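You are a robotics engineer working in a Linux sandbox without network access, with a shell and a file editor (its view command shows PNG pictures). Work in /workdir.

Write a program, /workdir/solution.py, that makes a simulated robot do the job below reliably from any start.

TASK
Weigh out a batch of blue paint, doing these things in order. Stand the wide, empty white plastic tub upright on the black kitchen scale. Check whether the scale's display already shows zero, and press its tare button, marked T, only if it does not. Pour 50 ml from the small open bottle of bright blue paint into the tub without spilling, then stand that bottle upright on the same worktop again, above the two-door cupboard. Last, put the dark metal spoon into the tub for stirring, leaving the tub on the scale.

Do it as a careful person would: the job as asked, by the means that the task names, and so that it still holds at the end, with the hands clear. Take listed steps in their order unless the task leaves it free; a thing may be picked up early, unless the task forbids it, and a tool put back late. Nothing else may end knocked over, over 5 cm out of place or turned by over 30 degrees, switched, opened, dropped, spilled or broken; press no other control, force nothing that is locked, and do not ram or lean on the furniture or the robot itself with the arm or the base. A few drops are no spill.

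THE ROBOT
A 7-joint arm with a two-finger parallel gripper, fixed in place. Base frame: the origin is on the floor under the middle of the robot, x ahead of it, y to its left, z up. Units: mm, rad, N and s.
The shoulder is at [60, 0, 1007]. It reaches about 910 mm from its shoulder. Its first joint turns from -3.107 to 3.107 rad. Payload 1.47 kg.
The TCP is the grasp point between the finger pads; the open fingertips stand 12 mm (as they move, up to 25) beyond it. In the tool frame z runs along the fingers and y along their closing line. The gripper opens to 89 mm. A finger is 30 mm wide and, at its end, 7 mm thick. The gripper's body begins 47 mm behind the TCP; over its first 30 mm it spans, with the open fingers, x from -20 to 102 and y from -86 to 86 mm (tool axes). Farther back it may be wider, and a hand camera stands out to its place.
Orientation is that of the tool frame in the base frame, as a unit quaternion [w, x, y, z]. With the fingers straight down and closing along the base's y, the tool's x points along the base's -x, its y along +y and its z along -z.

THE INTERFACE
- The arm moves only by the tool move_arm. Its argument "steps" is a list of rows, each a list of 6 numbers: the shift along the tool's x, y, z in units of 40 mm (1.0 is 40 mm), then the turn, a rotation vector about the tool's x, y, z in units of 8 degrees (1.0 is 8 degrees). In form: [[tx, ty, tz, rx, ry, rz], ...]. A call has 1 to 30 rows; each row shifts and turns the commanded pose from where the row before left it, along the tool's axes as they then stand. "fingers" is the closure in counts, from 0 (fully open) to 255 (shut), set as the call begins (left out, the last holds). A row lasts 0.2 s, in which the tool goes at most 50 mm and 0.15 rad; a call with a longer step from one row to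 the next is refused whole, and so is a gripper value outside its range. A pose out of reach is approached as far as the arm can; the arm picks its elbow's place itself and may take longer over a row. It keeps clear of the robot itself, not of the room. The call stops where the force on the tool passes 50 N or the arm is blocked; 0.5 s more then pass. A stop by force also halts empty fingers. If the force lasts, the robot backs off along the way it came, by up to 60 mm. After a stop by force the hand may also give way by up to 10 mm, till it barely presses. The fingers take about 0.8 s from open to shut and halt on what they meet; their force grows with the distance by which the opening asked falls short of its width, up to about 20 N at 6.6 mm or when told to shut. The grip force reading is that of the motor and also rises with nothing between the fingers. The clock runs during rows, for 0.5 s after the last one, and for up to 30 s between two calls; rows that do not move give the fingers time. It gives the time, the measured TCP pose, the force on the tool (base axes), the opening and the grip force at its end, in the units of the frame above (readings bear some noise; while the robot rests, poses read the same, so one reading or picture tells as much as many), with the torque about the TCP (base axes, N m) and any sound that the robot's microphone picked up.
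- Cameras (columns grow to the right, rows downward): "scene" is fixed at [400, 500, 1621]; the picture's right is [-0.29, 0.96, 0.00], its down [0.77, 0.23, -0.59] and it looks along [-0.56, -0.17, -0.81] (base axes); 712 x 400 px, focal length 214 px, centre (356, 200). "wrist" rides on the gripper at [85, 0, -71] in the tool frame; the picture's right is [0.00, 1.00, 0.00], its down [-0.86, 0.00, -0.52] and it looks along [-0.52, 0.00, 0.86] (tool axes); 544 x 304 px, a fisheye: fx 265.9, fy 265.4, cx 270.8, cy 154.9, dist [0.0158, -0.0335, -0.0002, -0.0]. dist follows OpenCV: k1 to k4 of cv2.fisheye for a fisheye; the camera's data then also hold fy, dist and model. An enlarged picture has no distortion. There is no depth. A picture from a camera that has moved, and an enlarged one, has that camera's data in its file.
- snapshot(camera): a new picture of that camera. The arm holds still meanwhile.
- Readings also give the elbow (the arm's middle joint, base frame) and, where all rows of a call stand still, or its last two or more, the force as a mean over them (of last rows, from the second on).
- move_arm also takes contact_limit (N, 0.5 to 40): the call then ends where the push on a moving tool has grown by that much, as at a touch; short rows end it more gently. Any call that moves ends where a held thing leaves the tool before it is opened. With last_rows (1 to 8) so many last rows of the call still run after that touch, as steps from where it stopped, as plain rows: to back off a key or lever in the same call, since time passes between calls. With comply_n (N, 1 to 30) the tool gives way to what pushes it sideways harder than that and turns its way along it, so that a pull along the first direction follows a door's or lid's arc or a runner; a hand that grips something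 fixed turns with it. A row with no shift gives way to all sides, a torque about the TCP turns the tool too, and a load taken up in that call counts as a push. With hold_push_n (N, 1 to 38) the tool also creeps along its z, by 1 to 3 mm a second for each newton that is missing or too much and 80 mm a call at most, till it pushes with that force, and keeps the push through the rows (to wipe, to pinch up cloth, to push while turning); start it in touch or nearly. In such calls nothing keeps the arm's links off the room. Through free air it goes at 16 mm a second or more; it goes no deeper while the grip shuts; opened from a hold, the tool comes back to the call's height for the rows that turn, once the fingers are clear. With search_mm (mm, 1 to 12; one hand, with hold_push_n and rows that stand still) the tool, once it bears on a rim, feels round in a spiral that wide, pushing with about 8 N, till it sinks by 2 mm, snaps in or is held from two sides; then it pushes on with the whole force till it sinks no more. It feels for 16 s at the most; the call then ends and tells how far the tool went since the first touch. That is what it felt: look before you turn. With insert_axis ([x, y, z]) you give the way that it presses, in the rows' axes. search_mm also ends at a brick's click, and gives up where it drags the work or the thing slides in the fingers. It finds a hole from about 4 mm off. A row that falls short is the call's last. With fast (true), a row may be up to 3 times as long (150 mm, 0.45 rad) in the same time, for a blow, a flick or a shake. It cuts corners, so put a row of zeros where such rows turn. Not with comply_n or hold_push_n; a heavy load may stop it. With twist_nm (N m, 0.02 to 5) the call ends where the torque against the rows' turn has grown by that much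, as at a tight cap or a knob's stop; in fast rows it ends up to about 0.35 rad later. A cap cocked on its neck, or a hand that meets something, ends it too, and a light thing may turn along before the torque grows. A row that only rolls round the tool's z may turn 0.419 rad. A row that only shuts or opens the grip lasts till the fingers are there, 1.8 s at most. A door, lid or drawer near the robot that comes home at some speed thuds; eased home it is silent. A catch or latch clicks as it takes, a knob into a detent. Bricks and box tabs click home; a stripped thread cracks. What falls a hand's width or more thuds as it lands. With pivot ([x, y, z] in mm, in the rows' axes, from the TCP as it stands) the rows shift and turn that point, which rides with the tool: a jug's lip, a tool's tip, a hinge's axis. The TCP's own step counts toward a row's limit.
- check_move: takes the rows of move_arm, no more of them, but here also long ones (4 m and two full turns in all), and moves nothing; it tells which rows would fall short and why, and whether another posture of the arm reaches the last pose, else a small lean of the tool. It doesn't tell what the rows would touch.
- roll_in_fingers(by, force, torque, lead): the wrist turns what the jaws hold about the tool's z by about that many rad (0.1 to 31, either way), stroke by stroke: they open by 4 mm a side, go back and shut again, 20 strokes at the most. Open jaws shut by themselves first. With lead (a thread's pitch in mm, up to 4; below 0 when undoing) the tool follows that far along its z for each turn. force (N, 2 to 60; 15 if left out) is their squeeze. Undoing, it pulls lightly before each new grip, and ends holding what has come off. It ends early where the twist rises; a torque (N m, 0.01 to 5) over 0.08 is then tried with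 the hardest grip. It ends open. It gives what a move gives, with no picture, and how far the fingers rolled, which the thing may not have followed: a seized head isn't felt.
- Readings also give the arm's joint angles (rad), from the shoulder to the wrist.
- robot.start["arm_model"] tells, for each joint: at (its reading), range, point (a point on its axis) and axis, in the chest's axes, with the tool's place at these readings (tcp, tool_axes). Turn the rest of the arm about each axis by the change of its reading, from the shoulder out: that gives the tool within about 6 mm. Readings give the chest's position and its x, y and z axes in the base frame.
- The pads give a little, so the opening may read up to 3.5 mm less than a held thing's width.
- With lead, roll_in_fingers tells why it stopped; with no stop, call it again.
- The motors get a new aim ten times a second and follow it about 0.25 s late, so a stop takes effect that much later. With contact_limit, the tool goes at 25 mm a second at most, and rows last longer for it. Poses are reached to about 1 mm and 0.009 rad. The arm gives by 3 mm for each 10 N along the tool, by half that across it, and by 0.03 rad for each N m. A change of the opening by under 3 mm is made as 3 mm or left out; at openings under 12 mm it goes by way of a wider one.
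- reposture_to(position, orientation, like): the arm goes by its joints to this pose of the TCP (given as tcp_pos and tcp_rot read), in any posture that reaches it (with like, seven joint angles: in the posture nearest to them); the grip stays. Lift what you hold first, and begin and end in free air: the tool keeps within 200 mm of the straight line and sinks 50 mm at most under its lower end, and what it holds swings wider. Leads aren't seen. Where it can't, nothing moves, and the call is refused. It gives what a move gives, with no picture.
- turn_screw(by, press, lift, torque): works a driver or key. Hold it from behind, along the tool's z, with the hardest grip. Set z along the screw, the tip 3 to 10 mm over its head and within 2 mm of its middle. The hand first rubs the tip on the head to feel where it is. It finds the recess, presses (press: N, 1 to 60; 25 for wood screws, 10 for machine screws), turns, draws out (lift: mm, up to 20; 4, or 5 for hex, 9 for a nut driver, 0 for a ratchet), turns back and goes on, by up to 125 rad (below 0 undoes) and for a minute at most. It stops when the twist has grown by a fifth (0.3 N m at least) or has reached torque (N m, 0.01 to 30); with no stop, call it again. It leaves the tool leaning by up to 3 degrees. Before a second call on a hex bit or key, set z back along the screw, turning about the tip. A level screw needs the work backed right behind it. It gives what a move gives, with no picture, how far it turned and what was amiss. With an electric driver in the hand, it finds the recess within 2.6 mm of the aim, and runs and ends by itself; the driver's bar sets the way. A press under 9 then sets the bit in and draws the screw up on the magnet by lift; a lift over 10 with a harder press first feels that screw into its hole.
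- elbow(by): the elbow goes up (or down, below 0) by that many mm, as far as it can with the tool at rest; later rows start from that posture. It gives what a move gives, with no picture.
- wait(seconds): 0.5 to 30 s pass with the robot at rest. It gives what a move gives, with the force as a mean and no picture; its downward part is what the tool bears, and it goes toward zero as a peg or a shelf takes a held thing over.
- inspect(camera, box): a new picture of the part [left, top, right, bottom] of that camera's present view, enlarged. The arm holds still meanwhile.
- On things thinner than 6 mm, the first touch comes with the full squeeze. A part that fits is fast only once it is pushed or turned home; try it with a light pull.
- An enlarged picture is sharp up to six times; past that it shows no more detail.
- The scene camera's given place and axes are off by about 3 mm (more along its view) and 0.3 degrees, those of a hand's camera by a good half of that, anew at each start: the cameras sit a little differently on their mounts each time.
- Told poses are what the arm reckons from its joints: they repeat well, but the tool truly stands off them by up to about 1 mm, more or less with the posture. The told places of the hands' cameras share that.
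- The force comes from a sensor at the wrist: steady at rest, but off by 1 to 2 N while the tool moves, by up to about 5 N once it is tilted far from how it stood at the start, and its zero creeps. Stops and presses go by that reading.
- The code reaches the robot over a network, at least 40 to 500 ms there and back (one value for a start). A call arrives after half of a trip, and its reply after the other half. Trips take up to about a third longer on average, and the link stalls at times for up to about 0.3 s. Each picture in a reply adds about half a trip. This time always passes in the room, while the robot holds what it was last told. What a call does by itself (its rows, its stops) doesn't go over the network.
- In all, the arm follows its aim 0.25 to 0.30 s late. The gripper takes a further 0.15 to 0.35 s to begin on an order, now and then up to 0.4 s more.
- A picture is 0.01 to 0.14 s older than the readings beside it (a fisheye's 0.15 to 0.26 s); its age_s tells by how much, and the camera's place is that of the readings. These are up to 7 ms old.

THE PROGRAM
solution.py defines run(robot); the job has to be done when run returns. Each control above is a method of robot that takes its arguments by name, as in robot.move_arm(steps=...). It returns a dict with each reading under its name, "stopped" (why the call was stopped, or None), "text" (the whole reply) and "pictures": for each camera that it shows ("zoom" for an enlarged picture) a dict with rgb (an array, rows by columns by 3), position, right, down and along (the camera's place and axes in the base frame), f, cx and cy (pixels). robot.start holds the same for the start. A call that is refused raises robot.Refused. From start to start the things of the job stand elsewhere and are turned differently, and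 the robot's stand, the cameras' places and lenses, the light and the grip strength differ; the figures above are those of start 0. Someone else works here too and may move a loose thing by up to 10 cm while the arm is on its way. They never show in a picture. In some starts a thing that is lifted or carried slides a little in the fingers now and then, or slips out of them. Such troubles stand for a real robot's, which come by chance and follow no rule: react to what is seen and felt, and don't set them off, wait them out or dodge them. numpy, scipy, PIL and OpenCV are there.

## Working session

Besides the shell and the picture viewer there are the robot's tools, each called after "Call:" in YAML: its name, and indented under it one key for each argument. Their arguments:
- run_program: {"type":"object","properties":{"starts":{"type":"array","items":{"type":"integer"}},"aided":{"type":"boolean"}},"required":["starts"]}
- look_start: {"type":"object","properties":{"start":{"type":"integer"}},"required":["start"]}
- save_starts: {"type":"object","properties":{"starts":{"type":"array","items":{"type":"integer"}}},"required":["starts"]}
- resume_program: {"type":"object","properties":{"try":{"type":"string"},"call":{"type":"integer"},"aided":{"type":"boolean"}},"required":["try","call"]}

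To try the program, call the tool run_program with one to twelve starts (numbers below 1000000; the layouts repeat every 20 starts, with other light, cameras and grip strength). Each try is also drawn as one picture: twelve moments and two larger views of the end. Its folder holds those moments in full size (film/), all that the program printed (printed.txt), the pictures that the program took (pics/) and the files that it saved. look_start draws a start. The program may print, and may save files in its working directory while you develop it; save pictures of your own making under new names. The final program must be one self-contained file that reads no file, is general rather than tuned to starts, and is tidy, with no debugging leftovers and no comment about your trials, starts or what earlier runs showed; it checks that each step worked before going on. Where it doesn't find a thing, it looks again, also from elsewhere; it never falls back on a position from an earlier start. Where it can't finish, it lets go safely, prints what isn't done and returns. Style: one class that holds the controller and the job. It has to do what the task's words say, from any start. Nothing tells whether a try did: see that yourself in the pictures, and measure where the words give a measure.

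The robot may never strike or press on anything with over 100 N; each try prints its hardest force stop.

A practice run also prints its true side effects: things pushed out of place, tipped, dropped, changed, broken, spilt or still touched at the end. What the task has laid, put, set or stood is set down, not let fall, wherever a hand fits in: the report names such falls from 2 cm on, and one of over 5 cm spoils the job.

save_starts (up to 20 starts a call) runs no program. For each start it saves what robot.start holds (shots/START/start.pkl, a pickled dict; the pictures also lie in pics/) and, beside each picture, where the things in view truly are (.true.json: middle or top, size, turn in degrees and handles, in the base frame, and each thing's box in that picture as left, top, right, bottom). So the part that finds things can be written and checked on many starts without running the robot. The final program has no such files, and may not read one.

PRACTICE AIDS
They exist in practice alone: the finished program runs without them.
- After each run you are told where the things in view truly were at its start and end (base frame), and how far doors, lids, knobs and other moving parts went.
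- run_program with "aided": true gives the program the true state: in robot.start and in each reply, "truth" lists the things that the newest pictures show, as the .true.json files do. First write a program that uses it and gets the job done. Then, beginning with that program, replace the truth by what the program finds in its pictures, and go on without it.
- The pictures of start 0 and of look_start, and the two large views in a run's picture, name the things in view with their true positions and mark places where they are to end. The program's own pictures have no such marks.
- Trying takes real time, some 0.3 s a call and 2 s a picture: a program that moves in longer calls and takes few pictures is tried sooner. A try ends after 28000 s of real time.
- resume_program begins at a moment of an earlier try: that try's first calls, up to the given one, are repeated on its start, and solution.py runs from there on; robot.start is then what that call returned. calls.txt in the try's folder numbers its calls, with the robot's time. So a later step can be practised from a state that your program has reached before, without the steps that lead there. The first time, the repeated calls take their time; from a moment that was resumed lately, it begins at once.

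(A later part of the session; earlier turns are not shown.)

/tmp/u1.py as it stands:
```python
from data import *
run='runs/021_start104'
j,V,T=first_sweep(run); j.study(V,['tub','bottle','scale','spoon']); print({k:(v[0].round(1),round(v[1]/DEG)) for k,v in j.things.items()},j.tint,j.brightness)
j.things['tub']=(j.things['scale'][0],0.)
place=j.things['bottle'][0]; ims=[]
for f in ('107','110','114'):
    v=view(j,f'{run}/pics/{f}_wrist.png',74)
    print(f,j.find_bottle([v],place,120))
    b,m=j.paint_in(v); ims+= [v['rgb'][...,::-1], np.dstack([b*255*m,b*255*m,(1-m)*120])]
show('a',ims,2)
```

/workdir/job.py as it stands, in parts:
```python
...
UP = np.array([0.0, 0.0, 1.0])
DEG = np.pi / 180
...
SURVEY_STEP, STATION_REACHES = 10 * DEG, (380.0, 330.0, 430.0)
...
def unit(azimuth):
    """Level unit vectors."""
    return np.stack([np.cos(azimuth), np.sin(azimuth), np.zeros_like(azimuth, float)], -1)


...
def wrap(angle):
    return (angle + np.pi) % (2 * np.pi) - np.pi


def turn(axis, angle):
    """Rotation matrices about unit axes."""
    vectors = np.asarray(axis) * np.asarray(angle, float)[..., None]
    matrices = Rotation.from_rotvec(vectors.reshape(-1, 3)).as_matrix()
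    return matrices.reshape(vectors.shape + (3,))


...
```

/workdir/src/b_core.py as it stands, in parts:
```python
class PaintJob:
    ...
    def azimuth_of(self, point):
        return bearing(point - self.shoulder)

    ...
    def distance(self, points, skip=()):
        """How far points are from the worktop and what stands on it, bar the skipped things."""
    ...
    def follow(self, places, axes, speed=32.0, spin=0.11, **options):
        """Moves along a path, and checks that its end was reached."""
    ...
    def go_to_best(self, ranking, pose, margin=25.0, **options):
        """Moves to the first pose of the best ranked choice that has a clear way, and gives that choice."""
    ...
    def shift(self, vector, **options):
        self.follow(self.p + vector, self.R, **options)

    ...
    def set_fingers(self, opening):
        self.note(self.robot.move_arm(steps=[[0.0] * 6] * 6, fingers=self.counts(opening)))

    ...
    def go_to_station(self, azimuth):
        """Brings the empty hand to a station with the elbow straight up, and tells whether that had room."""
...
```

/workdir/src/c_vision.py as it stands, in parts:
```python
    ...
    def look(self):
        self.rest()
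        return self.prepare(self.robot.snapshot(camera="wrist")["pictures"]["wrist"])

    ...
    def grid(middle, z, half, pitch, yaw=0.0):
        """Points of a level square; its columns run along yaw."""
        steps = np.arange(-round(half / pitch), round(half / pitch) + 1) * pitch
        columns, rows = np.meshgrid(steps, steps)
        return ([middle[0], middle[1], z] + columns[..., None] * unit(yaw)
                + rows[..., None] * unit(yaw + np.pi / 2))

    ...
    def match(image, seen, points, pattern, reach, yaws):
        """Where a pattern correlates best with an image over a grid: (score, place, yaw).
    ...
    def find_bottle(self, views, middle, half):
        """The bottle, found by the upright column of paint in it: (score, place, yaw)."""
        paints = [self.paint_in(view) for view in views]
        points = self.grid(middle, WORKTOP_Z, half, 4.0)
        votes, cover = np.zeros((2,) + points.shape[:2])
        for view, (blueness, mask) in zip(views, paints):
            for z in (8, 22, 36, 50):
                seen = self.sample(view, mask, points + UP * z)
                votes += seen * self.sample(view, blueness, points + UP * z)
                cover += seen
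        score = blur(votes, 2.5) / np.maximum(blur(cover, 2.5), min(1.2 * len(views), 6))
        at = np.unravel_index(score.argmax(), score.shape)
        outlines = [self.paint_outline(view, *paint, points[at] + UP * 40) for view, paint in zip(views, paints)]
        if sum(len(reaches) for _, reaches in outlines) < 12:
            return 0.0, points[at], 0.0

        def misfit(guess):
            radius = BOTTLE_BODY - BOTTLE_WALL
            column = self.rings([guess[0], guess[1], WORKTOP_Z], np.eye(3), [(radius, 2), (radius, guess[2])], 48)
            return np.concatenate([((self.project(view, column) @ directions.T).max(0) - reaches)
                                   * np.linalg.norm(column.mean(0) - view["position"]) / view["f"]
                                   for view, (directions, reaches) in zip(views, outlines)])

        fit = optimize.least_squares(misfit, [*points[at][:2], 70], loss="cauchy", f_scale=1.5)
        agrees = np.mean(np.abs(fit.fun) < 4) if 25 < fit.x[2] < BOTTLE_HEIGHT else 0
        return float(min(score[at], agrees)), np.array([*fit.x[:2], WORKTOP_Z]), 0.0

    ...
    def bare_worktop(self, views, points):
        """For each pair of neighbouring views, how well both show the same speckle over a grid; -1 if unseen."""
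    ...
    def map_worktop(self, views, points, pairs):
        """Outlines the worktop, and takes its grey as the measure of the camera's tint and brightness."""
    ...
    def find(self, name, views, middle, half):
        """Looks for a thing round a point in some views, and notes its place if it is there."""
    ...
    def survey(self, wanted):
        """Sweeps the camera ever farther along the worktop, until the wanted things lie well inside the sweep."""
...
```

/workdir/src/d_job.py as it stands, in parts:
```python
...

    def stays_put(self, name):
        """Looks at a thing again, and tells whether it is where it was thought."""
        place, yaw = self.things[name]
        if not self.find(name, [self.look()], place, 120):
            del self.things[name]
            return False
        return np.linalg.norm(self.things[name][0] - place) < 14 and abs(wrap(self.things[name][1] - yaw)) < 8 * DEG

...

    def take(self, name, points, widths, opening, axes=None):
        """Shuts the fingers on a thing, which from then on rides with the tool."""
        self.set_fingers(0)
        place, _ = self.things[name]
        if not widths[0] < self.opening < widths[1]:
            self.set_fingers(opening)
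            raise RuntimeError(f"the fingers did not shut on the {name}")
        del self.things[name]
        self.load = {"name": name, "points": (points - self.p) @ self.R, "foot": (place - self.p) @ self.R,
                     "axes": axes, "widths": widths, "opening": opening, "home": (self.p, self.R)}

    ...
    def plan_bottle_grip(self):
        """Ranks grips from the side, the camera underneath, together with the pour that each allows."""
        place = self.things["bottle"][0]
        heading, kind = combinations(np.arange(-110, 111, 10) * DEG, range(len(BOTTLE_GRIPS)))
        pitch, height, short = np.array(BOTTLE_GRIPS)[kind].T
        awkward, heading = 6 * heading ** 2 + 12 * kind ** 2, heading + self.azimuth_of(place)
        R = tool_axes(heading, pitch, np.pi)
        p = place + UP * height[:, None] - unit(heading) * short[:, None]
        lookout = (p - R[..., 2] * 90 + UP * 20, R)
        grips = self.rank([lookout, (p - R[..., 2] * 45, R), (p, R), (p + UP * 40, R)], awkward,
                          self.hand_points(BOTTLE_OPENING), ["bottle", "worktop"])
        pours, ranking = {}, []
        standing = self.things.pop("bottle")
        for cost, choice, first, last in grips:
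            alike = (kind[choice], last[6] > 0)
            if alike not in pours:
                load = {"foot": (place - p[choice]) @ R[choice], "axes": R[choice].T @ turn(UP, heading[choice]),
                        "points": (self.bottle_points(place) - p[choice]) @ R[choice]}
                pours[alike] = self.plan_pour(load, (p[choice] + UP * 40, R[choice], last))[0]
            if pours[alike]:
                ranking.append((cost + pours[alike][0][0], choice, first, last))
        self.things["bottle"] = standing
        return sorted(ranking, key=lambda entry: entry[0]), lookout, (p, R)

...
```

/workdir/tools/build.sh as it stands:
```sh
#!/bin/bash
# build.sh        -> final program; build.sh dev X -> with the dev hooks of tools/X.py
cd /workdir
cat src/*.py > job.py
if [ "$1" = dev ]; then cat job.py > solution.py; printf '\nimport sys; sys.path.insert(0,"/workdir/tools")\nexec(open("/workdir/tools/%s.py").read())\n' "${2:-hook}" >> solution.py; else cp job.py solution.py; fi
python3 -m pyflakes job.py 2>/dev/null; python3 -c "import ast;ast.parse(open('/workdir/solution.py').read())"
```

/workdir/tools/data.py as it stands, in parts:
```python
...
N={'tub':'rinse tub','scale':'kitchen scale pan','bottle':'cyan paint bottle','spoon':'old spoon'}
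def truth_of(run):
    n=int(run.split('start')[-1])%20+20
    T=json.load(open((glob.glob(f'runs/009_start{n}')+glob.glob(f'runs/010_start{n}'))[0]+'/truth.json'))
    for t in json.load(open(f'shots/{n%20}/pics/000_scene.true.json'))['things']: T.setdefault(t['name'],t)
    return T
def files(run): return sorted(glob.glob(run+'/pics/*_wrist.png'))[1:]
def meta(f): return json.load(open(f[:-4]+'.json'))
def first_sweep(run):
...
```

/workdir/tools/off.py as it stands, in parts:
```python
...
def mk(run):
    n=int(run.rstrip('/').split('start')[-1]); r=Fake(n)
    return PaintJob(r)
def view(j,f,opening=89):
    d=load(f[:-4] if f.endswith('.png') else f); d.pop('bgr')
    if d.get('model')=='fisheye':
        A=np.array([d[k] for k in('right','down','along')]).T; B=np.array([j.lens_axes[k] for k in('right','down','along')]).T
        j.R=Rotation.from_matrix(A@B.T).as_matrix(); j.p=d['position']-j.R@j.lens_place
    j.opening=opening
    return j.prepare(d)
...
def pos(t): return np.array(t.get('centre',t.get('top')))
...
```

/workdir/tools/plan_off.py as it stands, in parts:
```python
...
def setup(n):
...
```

View /workdir/view/a.png

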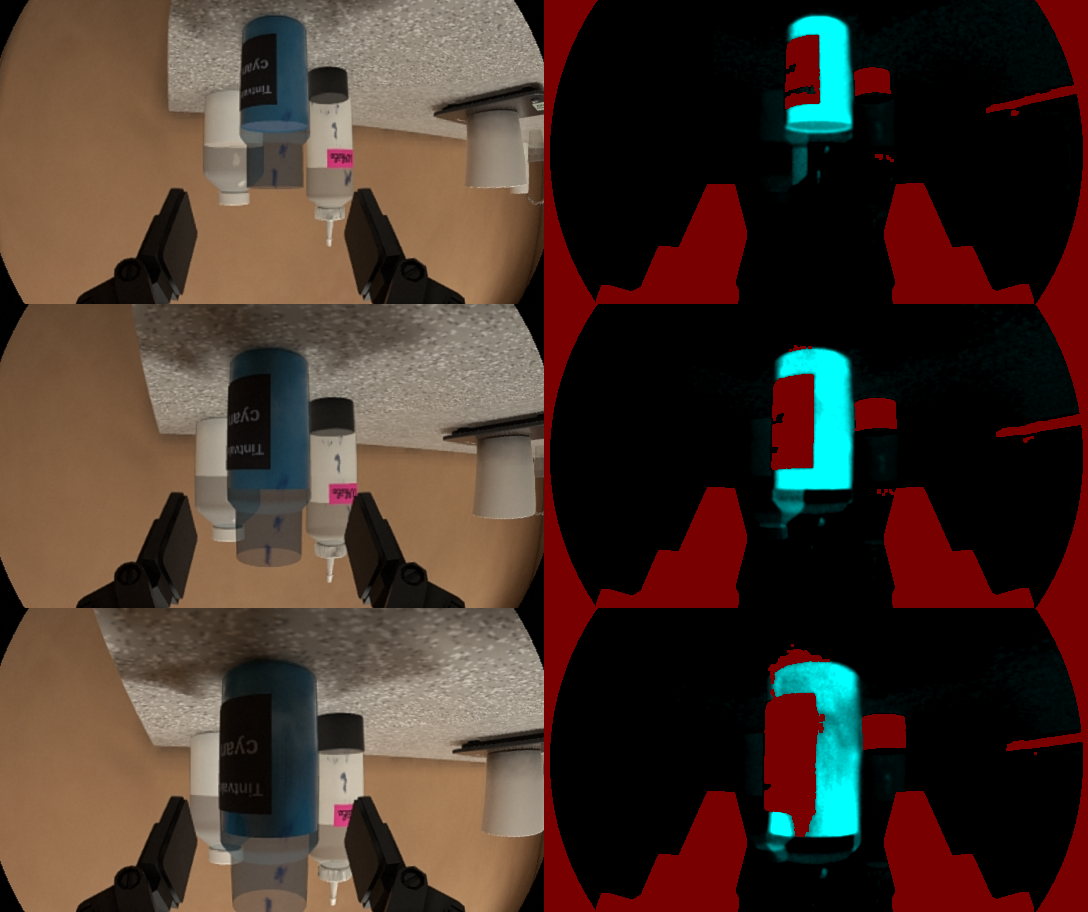

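```bash
cd /workdir; for d in runs/01[789]_* runs/020_*; do echo "# $(basename $d)"; awk '/^== (stand_tub_on_scale|take_bottle|take_spoon)/{on=$2; printf "%s:", substr($2,1,10)} /^== (weigh|bring|let_spoon|stand_spoon|lay_)/{on=""} on&&/^FIND/{ if((on=="take_bottle"&&$2=="bottle")||(on=="take_spoon"&&$2=="spoon")||(on=="stand_tub_on_scale"&&$2=="tub")){ s=$0; sub(/^FIND [a-z]+ /,"",s); gsub(/ +/," ",s); n=split(s,a,"] "); e=s; sub(/.*err /,"",e); if(s!~/err/) e="MISS"; printf " %s]%s", a[1], e}} END{print ""}' $d/log.txt | sed 's/take_/\n  /g' | cut -c1-260; done 2>/dev/null | grep -v "^stand_tub" | grep "bottl\|#" | paste - - | cut -c1-230 | head -40
```

```text
# 017_start21	  bottl: 1 [0.96][-0.6 3.1]
# 017_start23	  bottl: 9 [0.]MISS 13 [0.]MISS 16 [0.]MISS 17 [0.]MISS
# 017_start26	  bottl: 1 [0.64][ 7.3 -2.4]
# 017_start27	  bottl: 1 [0.96][ 0.3 -3.7]
# 017_start32	  bottl: 1 [0.95][ 0.7 -4. ]
# 017_start35	  bottl: 1 [0.94][1.4 3.7]
# 018_start21	# 018_start24
# 018_start26	# 018_start35
# 019_start21	  bottl: 1 [0.98][-0.5 3.3] 1 [0.98][0.1 2.2] 1 [0.9][0.3 3.6]
# 019_start22	  bottl: 1 [0.99][3.4 1.9] 1 [1.][4.2 3.3] 1 [1.][4.1 3.2]
# 019_start23	  bottl: 1 [0.98][ 2.7 -1.6] 1 [0.94][ 2.7 -1.9] 1 [0.95][ 3. -1.9]
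# 019_start25	  bottl: 1 [0.95][ 1.8 -0.2] 1 [0.92][ 1.9 -0.5] 1 [0.85][ 2.7 -0.4]
# 019_start32	  bottl:stand_tub_:
  bottl:stand_tub_:	  bottl:stand_tub_:
  bottl:stand_tub_:	  bottl:stand_tub_:
  bottl:stand_tub_:	  bottl:stand_tub_:
  bottl:	# 019_start38
  bottl: 1 [0.98][0.8 6.6] 1 [0.91][1.2 8.1] 1 [0.89][1.5 7.4]	# 020_start20
  bottl: 1 [0.96][3.6 0.7] 1 [0.97][4.1 0.3] 1 [0.94][4.2 0.7]	# 020_start24
  bottl: 1 [1.][ 0.8 -0. ] 1 [1.][1.5 0.4] 1 [0.98][1.2 0.3]	# 020_start27
  bottl: 1 [0.97][ 0.2 -4.1] 1 [0.81][ 0.4 -3.8] 1 [0.81][ 0.5 -3.6]	# 020_start29
  bottl: 1 [0.96][2.4 2. ] 1 [0.98][3.3 2.2] 1 [0.77][2.3 2.4]	# 020_start30
  bottl: 1 [0.96][-1.9 0.4] 1 [0.98][-1.3 -0.1] 1 [0.94][-1.8 0.5]	# 020_start31
  bottl: 1 [0.96][ 0.4 -0.9] 1 [0.98][ 0.4 -1.4] 1 [0.89][ 1. -1.]	# 020_start32
  bottl: 1 [0.97][ 0.3 -4.1] 1 [0.93][ 1.1 -3.5] 1 [0.94][ 0.8 -2.6]	# 020_start33
  bottl: 1 [0.96][ 2.2 -0.4] 1 [0.84][ 3.5 -0.2] 1 [0.82][3.8 1. ]	# 020_start34
  bottl: 1 [0.98][5.1 0.7] 1 [0.94][5.7 0.5] 1 [0.88][7.1 0.2]	# 020_start36
  bottl: 1 [0.99][0.2 2.5] 1 [0.9][0.7 2. ] 1 [0.95][1.8 2.3]	# 020_start37
  bottl: 1 [0.98][ 3.4 -2. ] 1 [0.98][ 3. -2.7] 1 [0.94][ 4. -3.4]	# 020_start39
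  bottl: 1 [0.94][ 3.7 -2.4] 1 [0.94][ 3.8 -2.7] 1 [0.82][ 5.8 -3.3]	
```

```bash
cd /workdir && ./py - <<'E'
import glob,re,numpy as np
for d in sorted(glob.glob('runs/01[2-9]_*')+glob.glob('runs/020_*')):
    try: L=open(d+'/log.txt').read().splitlines()
    except: continue
    last={}; out=[]; step=''
    for l in L:
        if l.startswith('== ') and not l.startswith('== ->'): step=l.split()[1]
        m=re.match(r'FIND (\w+) (\d+) \[(.*?)\] (False|\[(.*?)\])(.*)',l)
        if not m: continue
        n=m[1]
        if m[4]=='False':
            if m[2]=='1': out.append(f'{step}:{n} MISS1 {m[3]}')
            continue
        p=np.array(m[5].split(),float)
        if n in last and np.linalg.norm(p[:2]-last[n][:2])>12 and not (n=='tub' and p[2]>880 and last[n][2]<880): out.append(f'{step}:{n} v{m[2]} moved {np.linalg.norm(p[:2]-last[n][:2]):.0f} {m[6].strip()[:22]}')
        last[n]=p
    if out: print(d[5:],' | '.join(out)[:400])
E
```

```text
017_start21 stand_tub_on_scale:tub MISS1 0.45 0.38 | survey:spoon v10 moved 501 err [5.5 3.4] yaw 1.0 
017_start26 survey:tub v10 moved 79 err [ 1.2 -0. ] | bottle_stands:bottle MISS1 0.46
017_start27 survey:scale v10 moved 43 err [ 1.9 -1.3] yaw -1
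019_start21 survey:bottle v12 moved 32 err [ 1.7 -0.8]
019_start22 stand_tub_on_scale:tub v1 moved 83 err [-0.8  4.4]
019_start25 take_spoon:spoon v1 moved 123 err [-0.2  1.9] yaw 0.
020_start27 survey:scale v10 moved 43 err [ 1.8 -1.5] yaw -1
020_start31 survey:tub v10 moved 16 err [0.8 2.1]
020_start34 take_spoon:spoon v1 moved 143 err [1.5 0.2] yaw 0.0 
020_start37 survey:bottle v10 moved 17 err [-1.9 -0.4]
```

```bash
cd /workdir && cat runs/021_start109/printed.txt; cut -c1-60 runs/021_start109/calls.txt | awk '{printf "%s:%s:%s ", $1,$2,substr($4,1,2)} END{print ""}' | cut -c1-4000; ls runs/021_start109/pics | grep wrist.png | tr '\n' ' '
```

```text
Trouble: there is no clear way for the arm
Done: the tub holds 54 g of paint (49 ml) and the spoon.
1:3.7:re 2:4.7:wa 3:4.8:sn 4:5.8:re 5:6.9:wa 6:6.9:sn 7:8.0:re 8:9.0:wa 9:9.1:sn 10:10.5:re 11:11.6:wa 12:11.6:sn 13:12.7:re 14:13.7:wa 15:13.8:sn 16:23.0:re 17:24.1:wa 18:24.1:sn 19:25.2:re 20:26.2:wa 21:26.3:sn 22:27.3:re 23:28.3:wa 24:28.4:sn 25:29.4:re 26:30.5:wa 27:30.6:sn 28:45.1:mo 29:45.4:ch 30:48.6:mo 31:49.7:wa 32:49.7:sn 33:51.2:mo 34:52.3:wa 35:52.3:sn 36:55.5:mo 37:58.1:mo 38:60.5:mo 39:60.8:ch 40:64.6:mo 41:65.6:wa 42:65.7:sn 43:67.3:mo 44:69.1:mo 45:71.3:mo 46:73.7:mo 47:76.1:mo 48:77.2:wa 49:77.2:sn 50:77.6:ch 51:82.2:mo 52:83.2:wa 53:83.3:sn 54:83.9:in 55:85.6:wa 56:85.6:in 57:88.2:mo 58:88.4:ch 59:93.6:mo 60:94.7:wa 61:94.7:sn 62:97.7:mo 63:100.8:mo 64:103.4:mo 65:103.6:ch 66:110.2:mo 67:111.2:mo 68:112.3:wa 69:112.3:sn 70:113.0:in 71:114.7:wa 72:114.7:in 73:115.2:ch 74:116.2:mo 75:117.2:wa 76:117.3:sn 77:118.0:in 78:119.7:wa 79:119.7:in 80:120.0:ch 81:124.6:mo 82:126.9:re 83:129.5:mo 84:131.7:ch 85:138.3:mo 86:139.7:mo 87:140.8:wa 88:140.8:sn 89:143.1:mo 90:144.2:wa 91:144.2:sn 92:145.7:mo 93:146.8:wa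 94:146.9:sn 95:149.4:mo 96:152.2:mo 97:154.4:mo 98:155.0:ch 99:159.6:mo 100:159.7:ch 101:163.5:mo 102:163.5:in 103:165.2:wa 104:165.3:in 105:166.7:mo 106:166.7:in 107:167.8:mo 108:167.9:in 109:169.0:mo 110:169.1:in 111:170.2:mo 112:170.3:in 113:171.4:mo 114:171.5:in 115:172.6:mo 116:172.7:in 117:173.8:mo 118:173.8:in 119:175.0:mo 120:175.0:in 121:176.2:mo 122:176.3:in 123:177.4:mo 124:177.4:in 125:178.6:mo 126:178.7:in 127:179.8:mo 128:179.9:in 129:181.0:mo 130:181.2:in 131:182.4:mo 132:182.4:in 133:183.5:mo 134:183.6:in 135:184.7:mo 136:184.8:in 137:185.9:mo 138:186.0:in 139:187.2:mo 140:187.2:in 141:188.3:mo 142:188.4:in 143:189.6:mo 144:189.6:in 145:190.8:mo 146:190.8:in 147:192.0:mo 148:192.0:in 149:193.2:mo 150:193.2:in 151:194.4:mo 152:194.4:in 153:195.6:mo 154:195.6:in 155:196.8:mo 156:196.8:in 157:198.0:mo 158:198.0:in 159:199.6:mo 160:202.1:wa 161:202.2:in 162:203.8:wa 163:203.9:in 164:206.0:mo 165:206.1:in 166:207.2:mo 167:207.2:in 168:208.4:mo 169:208.4:in 170:209.5:mo 171:209.6:in 172:210.8:mo 173:210.8:in 174:212.0:mo 175:212.0:in 176:213.2:mo 177:213.2:in 178:214.4:mo 179:214.4:in 180:215.6:mo 181:215.7:in 182:217.2:mo 183:219.8:wa 184:219.8:in 185:221.5:wa 186:221.6:in 187:226.1:mo 188:228.2:wa 189:233.2:mo 190:234.2:mo 191:237.0:mo 192:239.2:mo 193:241.7:mo 194:244.3:mo 195:245.3:wa 196:245.4:sn 197:245.5:ch 198:252.1:mo 199:253.5:mo 200:254.8:re 201:255.2:ch 202:258.1:mo 203:259.2:wa 204:259.2:sn 205:259.9:in 206:261.7:wa 207:261.7:in 208:262.0:ch 209:264.6:mo 210:266.7:re 211:269.3:mo 212:271.8:ch 213:274.9:mo 214:275.9:wa 215:275.9:sn 216:279.0:mo 217:280.1:wa 218:280.1:sn 219:282.9:mo 220:285.2:mo 221:287.6:mo 222:289.0:mo 223:290.9:ch 224:295.2:mo 225:297.4:wa 226:302.7:mo 227:303.7:mo 228:306.5:mo 229:308.6:mo 230:311.0:mo 231:313.6:mo 232:313.7:ch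 233:316.8:mo 234:317.6:re 235:318.6:re 236:319.7:wa 237:319.7:sn 238:320.8:re 239:321.8:wa 240:321.9:sn 241:322.9:re 242:323.9:wa 243:324.0:sn 244:325.6:re 245:326.8:wa 246:326.8:sn 247:327.9:re 248:328.9:wa 249:329.0:sn 250:330.0:re 251:331.1:wa 252:331.1:sn 253:332.2:re 254:333.2:wa 255:333.3:sn 256:334.3:re 257:335.3:wa 258:335.4:sn 259:336.4:re 260:337.5:wa 261:337.5:sn 262:346.2:re 263:348.7:ch 264:351.7:mo 265:352.7:wa 266:352.8:sn 267:356.1:mo 268:357.1:wa 269:357.2:sn 270:360.2:mo 271:362.4:mo 272:364.8:mo 273:366.2:mo 274:367.9:ch 275:371.1:mo 276:371.3:ch 277:377.3:mo 278:382.6:mo 279:389.3:mo 280:391.5:mo 281:394.9:mo 282:395.0:ch 283:401.6:mo 284:403.7:re 285:403.9:ch 286:408.1:mo 287:409.2:wa 288:409.2:sn 289:409.9:in 290:411.6:wa 291:411.7:in 292:412.9:wa 293:412.9:ch 294:418.0:mo 295:418.9:re 
000_wrist.png 003_wrist.png 007_wrist.png 010_wrist.png 014_wrist.png 017_wrist.png 021_wrist.png 024_wrist.png 028_wrist.png 031_wrist.png 037_wrist.png 041_wrist.png 050_wrist.png 059_wrist.png 064_wrist.png 074_wrist.png 084_wrist.png 092_wrist.png 107_wrist.png 110_wrist.png 113_wrist.png 224_wrist.png 233_wrist.png 245_wrist.png 248_wrist.png 270_wrist.png 273_wrist.png 276_wrist.png 279_wrist.png 282_wrist.png 285_wrist.png 288_wrist.png 291_wrist.png 295_wrist.png 300_wrist.png 304_wrist.png 325_wrist.png 
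```

View /workdir/runs/021_start109/film.png

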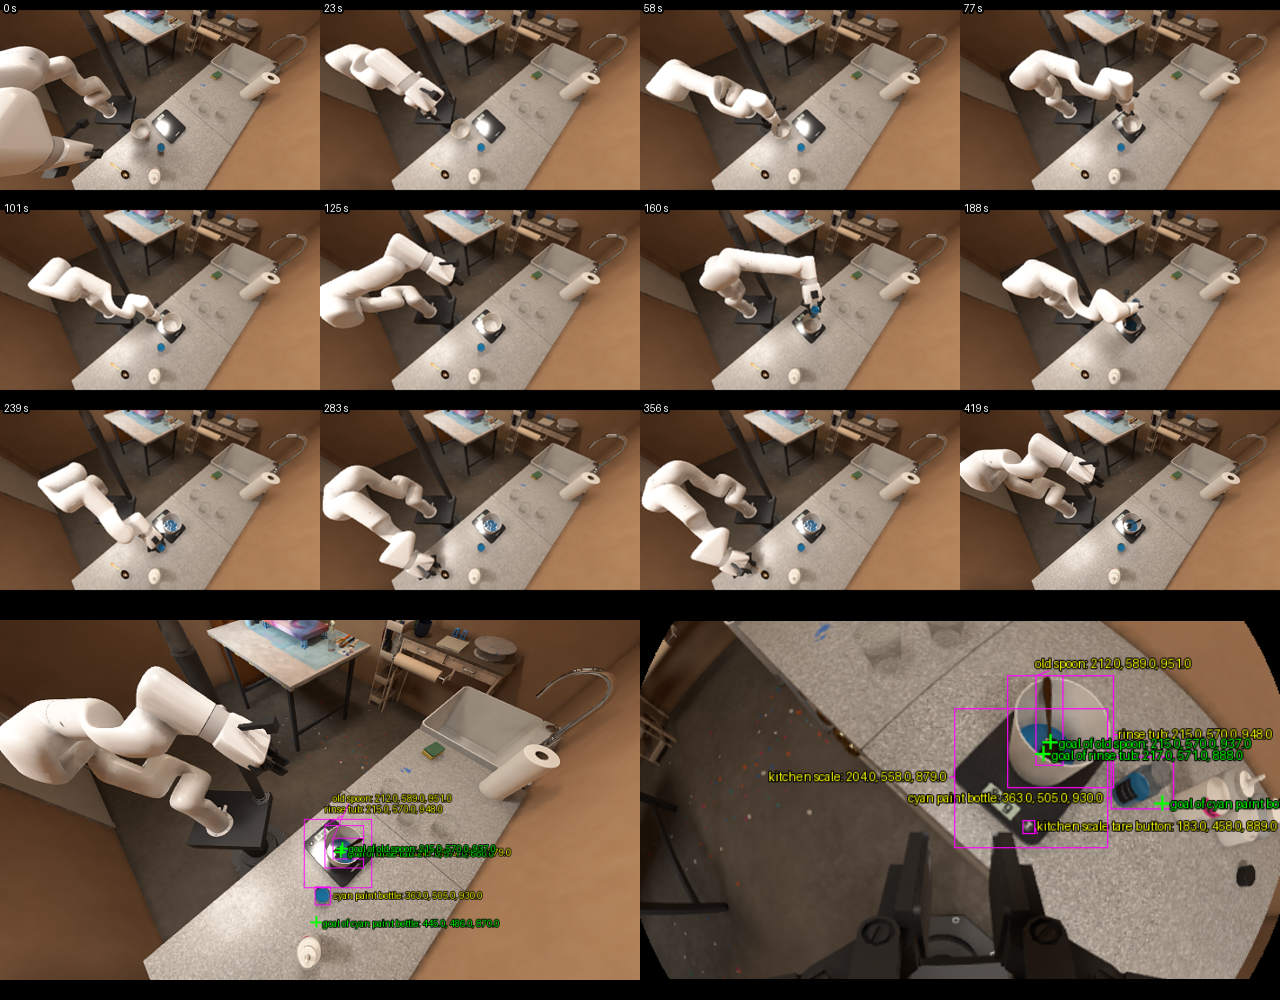

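```bash
cd /workdir && python3 - <<'E'
def sub(f,a,b):
    s=open(f).read(); assert s.count(a)==1,(f,a,s.count(a)); open(f,'w').write(s.replace(a,b))
s=open('src/d_job.py').read()
a=s.index('    def stays_put(self, name):'); b=s.index('    def take(self, name, points')
s=s[:a]+'''    def is_as_noted(self, name, place, yaw):
        return np.linalg.norm(self.things[name][0] - place) < 16 and abs(wrap(self.things[name][1] - yaw)) < 8 * DEG

    def stays_put(self, name):
        """Looks at a thing again, and tells whether it is where it was thought.

        A single look may refine the thing's place, but is not trusted to give it a new one.
        """
        noted = self.things[name]
        if self.find(name, [self.look()], noted[0], 120) and self.is_as_noted(name, *noted):
            return True
        self.things[name] = noted
        return False

    def close_in(self, name, lookout, p, R, halts):
        """Draws up to a grip, and tells whether the thing stayed put meanwhile.

        What is in doubt at a halt is checked from the lookout.
        """
        noted = self.things[name]
        for back in halts:
            self.follow(p - R[:, 2] * back, R, speed=12)
            if not self.stays_put(name):
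                self.follow(*lookout, speed=12)
                if not self.stays_put(name):
                    return False
                self.follow(p - R[:, 2] * back, R, speed=12)
            self.things[name] = noted
        return True

    def reach_for(self, name, plan, opening, halts):
        """Brings the open hand up to a thing, and gives the pose to grip it at.

        It looks again from close by and at halts on the way in. Where the thing is not
        seen in its place, the hand rises and it is looked for anew from above.
        plan() gives a ranking and the batches of the poses to look from and to grip at.
        """
        if name not in self.things:
            self.survey([name])
        if abs(self.opening - opening) > 4:
            self.set_fingers(opening)
        for _ in range(4):
            place, yaw = self.things[name]
            ranking, lookout, grip = plan()
            choice = self.go_to_best(ranking, lookout)
            if self.stays_put(name):
                about = turn(UP, self.things[name][1] - yaw)
                p, R = self.things[name][0] + about @ (grip[0][choice] - place), about @ grip[1][choice]
                if self.close_in(name, self.aim, p, R, halts):
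                    return p, R
            self.shift(UP * 60 - self.R[:, 2] * 20, speed=14)
            self.survey([name])
            if self.is_as_noted(name, place, yaw):
                self.shunned.append(self.aim)
        raise RuntimeError(f"the {name} does not stay where it was seen")

'''+s[b:]
open('src/d_job.py','w').write(s)
sub('src/d_job.py','''        place = self.things["bottle"][0]
        views = [self.look()]
        for side in (-1, 1):
            if self.find("bottle", views, place, 60):
                return True
            self.go_to_station(self.azimuth_of(place) + side * SURVEY_STEP)
            views.append(self.look())
        return self.find("bottle", views[1:], place, 120)
''','''        if self.stays_put("bottle"):
            return True
        place, views = self.things["bottle"][0], []
        for side in (-1, 0, 1):
            self.go_to_station(self.azimuth_of(place) + side * SURVEY_STEP)
            views.append(self.look())
        return self.find("bottle", views, place, 120)
''')
sub('src/c_vision.py','''        fit = optimize.least_squares(misfit, [*points[at][:2], 70], loss="cauchy", f_scale=1.5)
''','''        fit = min((optimize.least_squares(misfit, [*guess[:2], 70], loss="cauchy", f_scale=1.5)
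                   for guess in (points[at], middle)), key=lambda fit: fit.cost)
''')
E
tools/build.sh; ./py /tmp/u1.py
```

```text
{'tub': (array([514.4, 182.3, 870. ]), 0), 'bottle': (array([691.4,  66. , 870. ]), 0), 'scale': (array([406. , 357.4, 888. ]), -45), 'spoon': (array([549. , -67.6, 870. ]), -68)} [1.08 1.   0.9 ] 143.33594
107 (0.9707848429679871, array([689.18,  69.12, 870.  ]), 0.0)
110 (0.9796465635299683, array([689.84,  70.56, 870.  ]), 0.0)
114 (0.7594494819641113, array([689.53,  68.98, 870.  ]), 0.0)
```

```bash
cd /workdir && cat > /tmp/u2.py <<'E'
from data import *
rng=np.random.default_rng(0)
for run in sorted(glob.glob('runs/020_*')+glob.glob('runs/021_*')):
    j,V,T=first_sweep(run)
    pts=j.grid(pos(T['paint cupboard worktop']),870,500,2.); j.map_worktop(V,pts,j.bare_worktop(V,pts))
    b=pos(T[N['bottle']]); b[2]=870; out=[]
    j.things={'tub':(pos(T[N['scale']]),0.)}
    for f in files(run):
        d=meta(f)
        if d['position'][2]>1100 or np.linalg.norm(np.array(d['position'])[:2]-b[:2])>260 or d['down'][2]<0.3: continue
        v=view(j,f,74); r=[]
        for off in (4,90):
            s,p,_=j.find_bottle([v],b+unit(rng.uniform(0,7))*off,120); r.append('%.2f/%.0f'%(s,np.linalg.norm(p-b)))
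        out.append(' '.join(r))
    print(run[5:],'b%.0f'%j.brightness,' | '.join(out))
E
./py /tmp/u2.py
```

```text
020_start20 b135 0.88/2 0.88/2 | 0.95/4 0.95/4 | 0.97/4 1.00/4 | 0.94/4 0.94/4 | 0.82/4 0.81/4
020_start24 b135 0.00/106 0.00/125 | 1.00/1 1.00/1 | 1.00/2 1.00/2 | 0.98/1 0.90/1 | 0.90/7 0.90/7Traceback (most recent call last):
  File "/tmp/u2.py", line 5, in <module>
    pts=j.grid(pos(T['paint cupboard worktop']),870,500,2.); j.map_worktop(V,pts,j.bare_worktop(V,pts))
                                                             ~~~~~~~~~~~~~^^^^^^^^^^^^^^^^^^^^^^^^^^^^^
  File "/workdir/job.py", line 834, in map_worktop
    bare = cv2.morphologyEx((np.sort(pairs, 0)[-2] > 0.55).astype(np.uint8), cv2.MORPH_OPEN, np.ones((15, 15)))
                             ~~~~~~~~~~~~~~~~~^^^^
IndexError: index -2 is out of bounds for axis 0 with size 0
```

```bash
cd /workdir && ./py - <<'E'
from data import *
run='runs/020_start27'
j=mk(run)
for f in files(run)[:14]:
    d=meta(f); p=np.array(d['position']); print(f[-14:],p.round(),round(j.azimuth_of(p)/DEG),round(np.hypot(*(p-j.shoulder)[:2])))
E
```

```text
/003_wrist.png [ 319. -294. 1340.] -49 392
/008_wrist.png [ 286. -368. 1340.] -58 432
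/014_wrist.png [ 233. -438. 1340.] -68 471
/017_wrist.png [ 367. -244. 1340.] -38 392
/021_wrist.png [ 405. -188. 1340.] -29 393
/025_wrist.png [ 433. -125. 1340.] -19 393
/028_wrist.png [ 448.  -58. 1340.] -9 392
/032_wrist.png [ 452.   10. 1340.] 2 392
/035_wrist.png [ 444.   77. 1340.] 11 392
/039_wrist.png [ 425.  143. 1340.] 21 392
/046_wrist.png [ 380.  -30. 1123.] -5 321
/049_wrist.png [ 378.  -29. 1090.] -5 320
/059_wrist.png [ 475.  151. 1093.] 20 441
/068_wrist.png [ 467.  150. 1142.] 20 434
```

```bash
cd /workdir && sed -i 's/if a in seen or (V and abs(np.hypot(\*(np.array(d\[.position.\])-j.shoulder)\[:2\])-r0)>20): break/if a in seen: break/' tools/data.py && grep -n "if a in seen" tools/data.py && ./py /tmp/u2.py
```

```text
16:        if a in seen: break
020_start20 b135 0.88/2 0.88/2 | 0.95/4 0.95/4 | 0.97/4 1.00/4 | 0.94/4 0.94/4 | 0.82/4 0.81/4
020_start24 b135 0.00/106 0.00/125 | 1.00/1 1.00/1 | 1.00/2 1.00/2 | 0.98/1 0.90/1 | 0.90/7 0.90/7
020_start27 b164 0.97/4 0.96/4 | 0.81/4 0.81/4 | 0.81/4 0.81/4 | 0.88/3 0.88/3 | 0.81/3 0.81/3 | 0.84/3 0.84/3
020_start29 b130 0.00/78 0.00/80 | 0.96/3 0.97/3 | 0.98/4 0.96/4 | 0.78/3 0.77/3 | 0.83/8 0.83/8
020_start30 b142 0.00/174 0.00/204 | 0.96/2 0.97/2 | 0.98/1 0.96/1 | 0.94/2 0.97/2 | 0.88/1 0.88/1 | 0.00/167 0.00/92 | 0.00/170 0.00/86
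020_start31 b138 0.84/4 0.84/4 | 0.00/167 0.00/95 | 0.97/1 0.99/1 | 0.98/1 0.95/1 | 0.88/1 0.89/1 | 0.92/1 0.93/1
020_start32 b131 0.00/91 0.00/100 | 0.00/173 0.00/106 | 0.97/4 0.98/4 | 0.93/4 0.93/4 | 0.94/3 0.89/3 | 0.80/11 0.80/11
020_start33 b141 0.00/127 0.00/195 | 0.96/2 0.97/2 | 0.83/4 0.84/4 | 0.82/4 0.86/4 | 0.85/4 0.85/4 | 0.00/145 0.00/87 | 0.00/127 0.00/145
020_start34 b167 0.00/147 0.00/147 | 0.00/145 0.00/86 | 0.98/5 0.97/5 | 0.94/6 0.94/6 | 0.87/7 0.95/7 | 0.84/8 0.84/8 | 0.78/3 0.78/3 | 0.00/11 0.64/3
020_start36 b140 0.99/2 0.99/2 | 0.90/2 0.90/2 | 0.95/3 0.90/3 | 0.82/4 0.82/4
020_start37 b144 0.98/4 0.99/4 | 0.98/4 0.96/4 | 0.94/5 0.92/5 | 0.88/5 0.88/5
020_start39 b131 0.78/5 0.78/5 | 0.00/166 0.00/221 | 0.94/4 0.96/5 | 0.94/5 0.91/5 | 0.82/7 0.81/7 | 0.78/5 0.78/5 | 0.82/2 0.82/2 | 0.82/2 0.82/2
021_start100 b135 0.91/3 0.91/3 | 0.94/2 0.94/2 | 0.97/2 0.98/2 | 0.96/3 0.98/3 | 0.77/3 0.78/3
021_start101 b151 0.97/1 0.97/1 | 0.97/0 0.96/0 | 0.88/1 0.87/1 | 0.84/2 0.84/2 | 0.00/3 0.00/3 | 0.00/42 0.00/42
021_start102 b144 0.00/109 0.00/176 | 0.99/4 0.99/4 | 1.00/4 0.99/4 | 0.99/4 1.00/4 | 0.88/4 0.88/4
021_start103 b158 0.93/0 0.93/0 | 0.98/5 0.99/5 | 0.94/4 0.94/4 | 0.94/4 0.91/4 | 0.88/4 0.88/4
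021_start104 b143 0.97/3 0.97/3 | 0.98/5 0.98/5 | 0.76/3 0.75/3 | 0.00/97 0.00/39
021_start105 b126 0.95/1 0.94/1 | 0.92/0 0.89/0 | 0.85/1 0.88/1 | 0.81/1 0.81/1 | 0.81/1 0.81/1 | 0.88/2 0.88/2
021_start106 b127 0.00/19 0.00/15 | 0.94/3 0.95/3 | 0.87/2 0.91/2 | 0.88/2 0.80/2 | 0.79/4 0.78/4
021_start107 b134 0.00/166 0.00/221 | 0.99/2 0.99/2 | 0.95/2 0.97/2 | 0.81/2 0.81/2 | 0.88/2 0.88/2 | 0.81/4 0.81/4 | 0.89/4 0.89/4
021_start109 b158 0.83/34 0.83/34 | 0.94/2 0.87/2 | 0.98/2 0.86/2 | 0.80/3 0.73/3 | 0.81/3 0.82/3
021_start110 b123 0.00/173 0.00/82 | 0.96/5 0.97/5 | 0.99/4 0.92/4 | 0.96/5 0.93/5 | 0.92/4 0.92/4 | 0.00/166 0.00/163 | 0.00/171 0.00/190
021_start111 b150 0.86/3 0.86/3 | 0.00/173 0.00/155 | 0.97/2 0.97/2 | 0.98/2 1.00/2 | 0.94/2 0.89/2 | 0.84/4 0.84/4
021_start112 b139 0.98/1 0.99/1 | 0.87/1 0.87/1 | 0.97/3 0.98/3 | 0.88/1 0.88/1
```

```bash
cd /workdir && ./py - <<'E'
from data import *
for n in range(20,40):
    if n==28: continue
    T=truth_of(f'x_start{n}'); w=T['paint cupboard worktop']; c=pos(w); Rm=turn(UP,w['yaw']*DEG)
    f=lambda p:((p-c)@Rm)[:2].round().astype(int)
    print(n,w['yaw'],w.get('size'),'sh',f(np.array([60,0,0.])),*['%s %s'%(k,f(pos(T[v]))) for k,v in N.items()],round(T[N['scale']]['yaw']-w['yaw']), round(T[N['spoon']]['yaw']-w['yaw']))
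for k,t in T.items(): print(k,f(pos(t)),t.get('size'),t.get('foot_top_z'))
E
```

```text
20 -45.0 [892.0, 560.0] sh [ -28 -566] tub [-106 -154] scale [-358  -20] bottle [-139  -23] spoon [ 257 -161] 0 -61
21 -45.0 [892.0, 560.0] sh [  21 -615] tub [-158 -235] scale [-253  -20] bottle [ 243 -250] spoon [ 360 -124] 0 -38
22 -45.0 [892.0, 560.0] sh [  21 -615] tub [-178 -226] scale [-292  -19] bottle [-136   28] spoon [ 151 -211] 0 89
23 -45.0 [892.0, 560.0] sh [  21 -566] tub [-49 -68] scale [-255  -20] bottle [ -11 -258] spoon [173 -71] 0 -115
24 -45.0 [892.0, 560.0] sh [ -29 -515] tub [163 -67] scale [-37 -20] bottle [369 -24] spoon [ 366 -220] 0 -23
25 -45.0 [892.0, 560.0] sh [  21 -566] tub [ 44 -48] scale [-162  -21] bottle [198 -16] spoon [373 -27] 0 70
26 -45.0 [892.0, 560.0] sh [  21 -566] tub [-168  -24] scale [-365  -20] bottle [ -60 -206] spoon [226 -91] 0 21
27 -90.0 [892.0, 560.0] sh [ -21 -498] tub [  94 -108] scale [-87 -20] bottle [ 366 -133] spoon [ 297 -267] 0 -2
29 -45.0 [892.0, 560.0] sh [  71 -616] tub [ -50 -216] scale [-221 -101] bottle [-71 -45] spoon [ 205 -134] 0 -72
30 -45.0 [892.0, 560.0] sh [  21 -615] tub [-116 -116] scale [-355  -20] bottle [ 175 -149] spoon [-139 -269] 0 7
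31 -45.0 [892.0, 560.0] sh [  71 -616] tub [-98 -54] scale [-298  -21] bottle [  55 -106] spoon [ 203 -112] 0 -42
32 -90.0 [892.0, 560.0] sh [ -21 -498] tub [ 182 -146] scale [-38 -20] bottle [157 107] spoon [ 388 -161] 0 -28
33 -45.0 [892.0, 560.0] sh [  21 -615] tub [-105  -35] scale [-313  -19] bottle [75 31] spoon [  36 -220] 0 99
34 -45.0 [892.0, 560.0] sh [  21 -615] tub [ -60 -200] scale [-269  -20] bottle [  54 -120] spoon [140  13] 0 122
35 -45.0 [892.0, 560.0] sh [  21 -566] tub [ -82 -113] scale [-335  -20] bottle [-170   56] spoon [ 202 -162] 0 -85
36 -45.0 [892.0, 560.0] sh [  21 -566] tub [ 128 -207] scale [-172  -21] bottle [342 -63] spoon [ 98 -39] 0 177
37 -45.0 [892.0, 560.0] sh [ -28 -566] tub [-81 -54] scale [-277  -20] bottle [ 170 -191] spoon [190 -45] 0 101
38 -45.0 [892.0, 560.0] sh [  71 -566] tub [ 153 -106] scale [-47 -20] bottle [103  57] spoon [ 367 -203] 0 -130
39 -45.0 [892.0, 560.0] sh [ -29 -515] tub [-77  -5] scale [-266  -20] bottle [ 49 -47] spoon [210 -32] 0 91
rinse tub [-77  -5] [126.0, 123.0, 120.0] [870.0, 990.0]
kitchen scale pan [-266  -20] [146.0, 140.0] None
kitchen scale tare button [-211 -124] None None
cyan paint bottle [ 49 -47] [49.0, 49.0, 120.0] [870.0, 990.0]
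paint cupboard worktop [0 0] [892.0, 560.0] None
old spoon [210 -32] [155.0, 39.0, 11.0] [861.0, 884.0]
white nozzle tip [  4 112] [10.0, 9.0, 11.0] [1072.0, 1083.0]
white nozzle cap [  4 112] [41.0, 41.0, 51.0] [1027.0, 1078.0]
white squeeze bottle [  4 112] [65.0, 65.0, 169.0] [870.0, 1039.0]
white bottle cap [124 172] [44.0, 44.0, 16.0] [1007.0, 1023.0]
kitchen scale [-267  -37] [170.0, 220.0, 18.0] [870.0, 888.0]
cyan bottle cap [279  42] [45.0, 45.0, 30.0] [870.0, 900.0]
white paint bottle [124 172] [86.0, 86.0, 150.0] [870.0, 1020.0]
```

```bash
cd /workdir && ./py - <<'E'
from data import *
from plan_off import setup
for n in range(20,40):
    if n==28: continue
    T=truth_of(f'x_start{n}'); w=T['paint cupboard worktop']; c=pos(w); Rm=turn(UP,w['yaw']*DEG)
    f=lambda p:((p-c)@Rm)[:2].round().astype(int)
    j=setup(n); t,b,(s,y)=j.things['tub'][0],j.things['bottle'][0],j.things['spoon']
    sp=s+np.linspace(-77,77,9)[:,None]*unit(y)+UP*5
    D=lambda p,only: j.distance(p,skip=[k for k in('worktop','tub','bottle','scale','clutter') if k not in only]).min()
    r=lambda p:np.linalg.norm((p-j.shoulder)[:2])
    print(n,'r %.0f %.0f %.0f %.0f'%(r(t),r(b),r(s),r(j.things['scale'][0])),'tub-sc %.0f tub-cl %.0f| b-tub %.0f b-sc %.0f b-cl %.0f | sp-tub %.0f sp-b %.0f sp-cl %.0f sp-sc %.0f'%(D(t+UP*5,['scale']),D(t+UP*5,['clutter']),np.linalg.norm(t-b),D(b+UP*5,['scale']),D(b+UP*5,['clutter']),D(sp,['tub']),D(sp,['bottle']),D(sp,['clutter']),D(sp,['scale'])),*[f(pos(T[k])) if k in T else None for k in('white squeeze bottle','white paint bottle','cyan bottle cap')])
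E
```

```text
20 r 419 554 495 638 tub-sc 167 tub-cl 200| b-tub 135 b-sc 134 b-cl 106 | sp-tub 200 sp-b 200 sp-cl 200 sp-sc 200 [-88 112] None None
21 r 420 427 597 656 tub-sc 88 tub-cl 200| b-tub 400 b-sc 200 b-cl 200 | sp-tub 200 sp-b 147 sp-cl 200 sp-sc 200 None None None
22 r 437 663 424 674 tub-sc 79 tub-cl 200| b-tub 258 b-sc 71 b-cl 105 | sp-tub 200 sp-b 200 sp-cl 190 sp-sc 200 [-22 112] [ 98 173] [279  42]
23 r 503 309 517 612 tub-sc 120 tub-cl 155| b-tub 194 b-sc 159 b-cl 200 | sp-tub 155 sp-b 167 sp-cl 59 sp-sc 200 [ 16 112] None [279  42]
24 r 488 633 493 496 tub-sc 115 tub-cl 132| b-tub 210 b-sc 200 b-cl 85 | sp-tub 131 sp-b 157 sp-cl 200 sp-sc 200 [233 112] None [279  42]
25 r 518 578 644 575 tub-sc 121 tub-cl 135| b-tub 158 b-sc 200 b-cl 73 | sp-tub 200 sp-b 144 sp-cl 84 sp-sc 200 [107 112] None [279  42]
26 r 574 369 518 669 tub-sc 112 tub-cl 117| b-tub 211 b-sc 200 b-cl 200 | sp-tub 200 sp-b 200 sp-cl 80 sp-sc 200 [-95 112] [ 25 172] [279  42]
27 r 406 532 393 482 tub-sc 96 tub-cl 200| b-tub 273 b-sc 200 b-cl 167 | sp-tub 152 sp-b 112 sp-cl 200 sp-sc 200 [183 112] None [279  42]
29 r 418 588 500 592 tub-sc 86 tub-cl 200| b-tub 172 b-sc 66 b-cl 104 | sp-tub 200 sp-b 200 sp-cl 124 sp-sc 200 [49 30] None None
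30 r 518 491 382 704 tub-sc 154 tub-cl 200| b-tub 293 b-sc 200 b-cl 200 | sp-tub 100 sp-b 200 sp-cl 200 sp-sc 123 None None None
31 r 587 510 520 701 tub-sc 114 tub-cl 200| b-tub 162 b-sc 200 b-cl 200 | sp-tub 195 sp-b 77 sp-cl 200 sp-sc 200 None None None
32 r 406 631 530 478 tub-sc 135 tub-cl 184| b-tub 254 b-sc 110 b-cl 40 | sp-tub 91 sp-b 200 sp-cl 144 sp-sc 200 [232 112] None [279  42]
33 r 594 649 396 684 tub-sc 123 tub-cl 200| b-tub 192 b-sc 200 b-cl 200 | sp-tub 121 sp-b 158 sp-cl 200 sp-sc 200 None None None
34 r 423 496 639 662 tub-sc 124 tub-cl 200| b-tub 139 b-sc 200 b-cl 200 | sp-tub 200 sp-b 119 sp-cl 200 sp-sc 200 None None None
35 r 464 650 442 652 tub-sc 168 tub-cl 188| b-tub 191 b-sc 80 b-cl 81 | sp-tub 200 sp-b 200 sp-cl 125 sp-sc 200 [-65 112] None [279  42]
36 r 374 596 532 578 tub-sc 200 tub-cl 200| b-tub 258 b-sc 200 b-cl 200 | sp-tub 118 sp-b 143 sp-cl 112 sp-sc 108 [ 98 112] None None
37 r 515 424 565 600 tub-sc 112 tub-cl 144| b-tub 285 b-sc 200 b-cl 200 | sp-tub 200 sp-b 55 sp-cl 162 sp-sc 200 [ -7 112] None None
38 r 467 623 468 558 tub-sc 114 tub-cl 168| b-tub 170 b-sc 65 b-cl 96 | sp-tub 178 sp-b 200 sp-cl 200 sp-sc 200 [223 112] None [278  42]
39 r 513 475 539 549 tub-sc 104 tub-cl 105| b-tub 133 b-sc 200 b-cl 129 | sp-tub 200 sp-b 136 sp-cl 42 sp-sc 200 [  4 112] [124 172] [279  42]
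```

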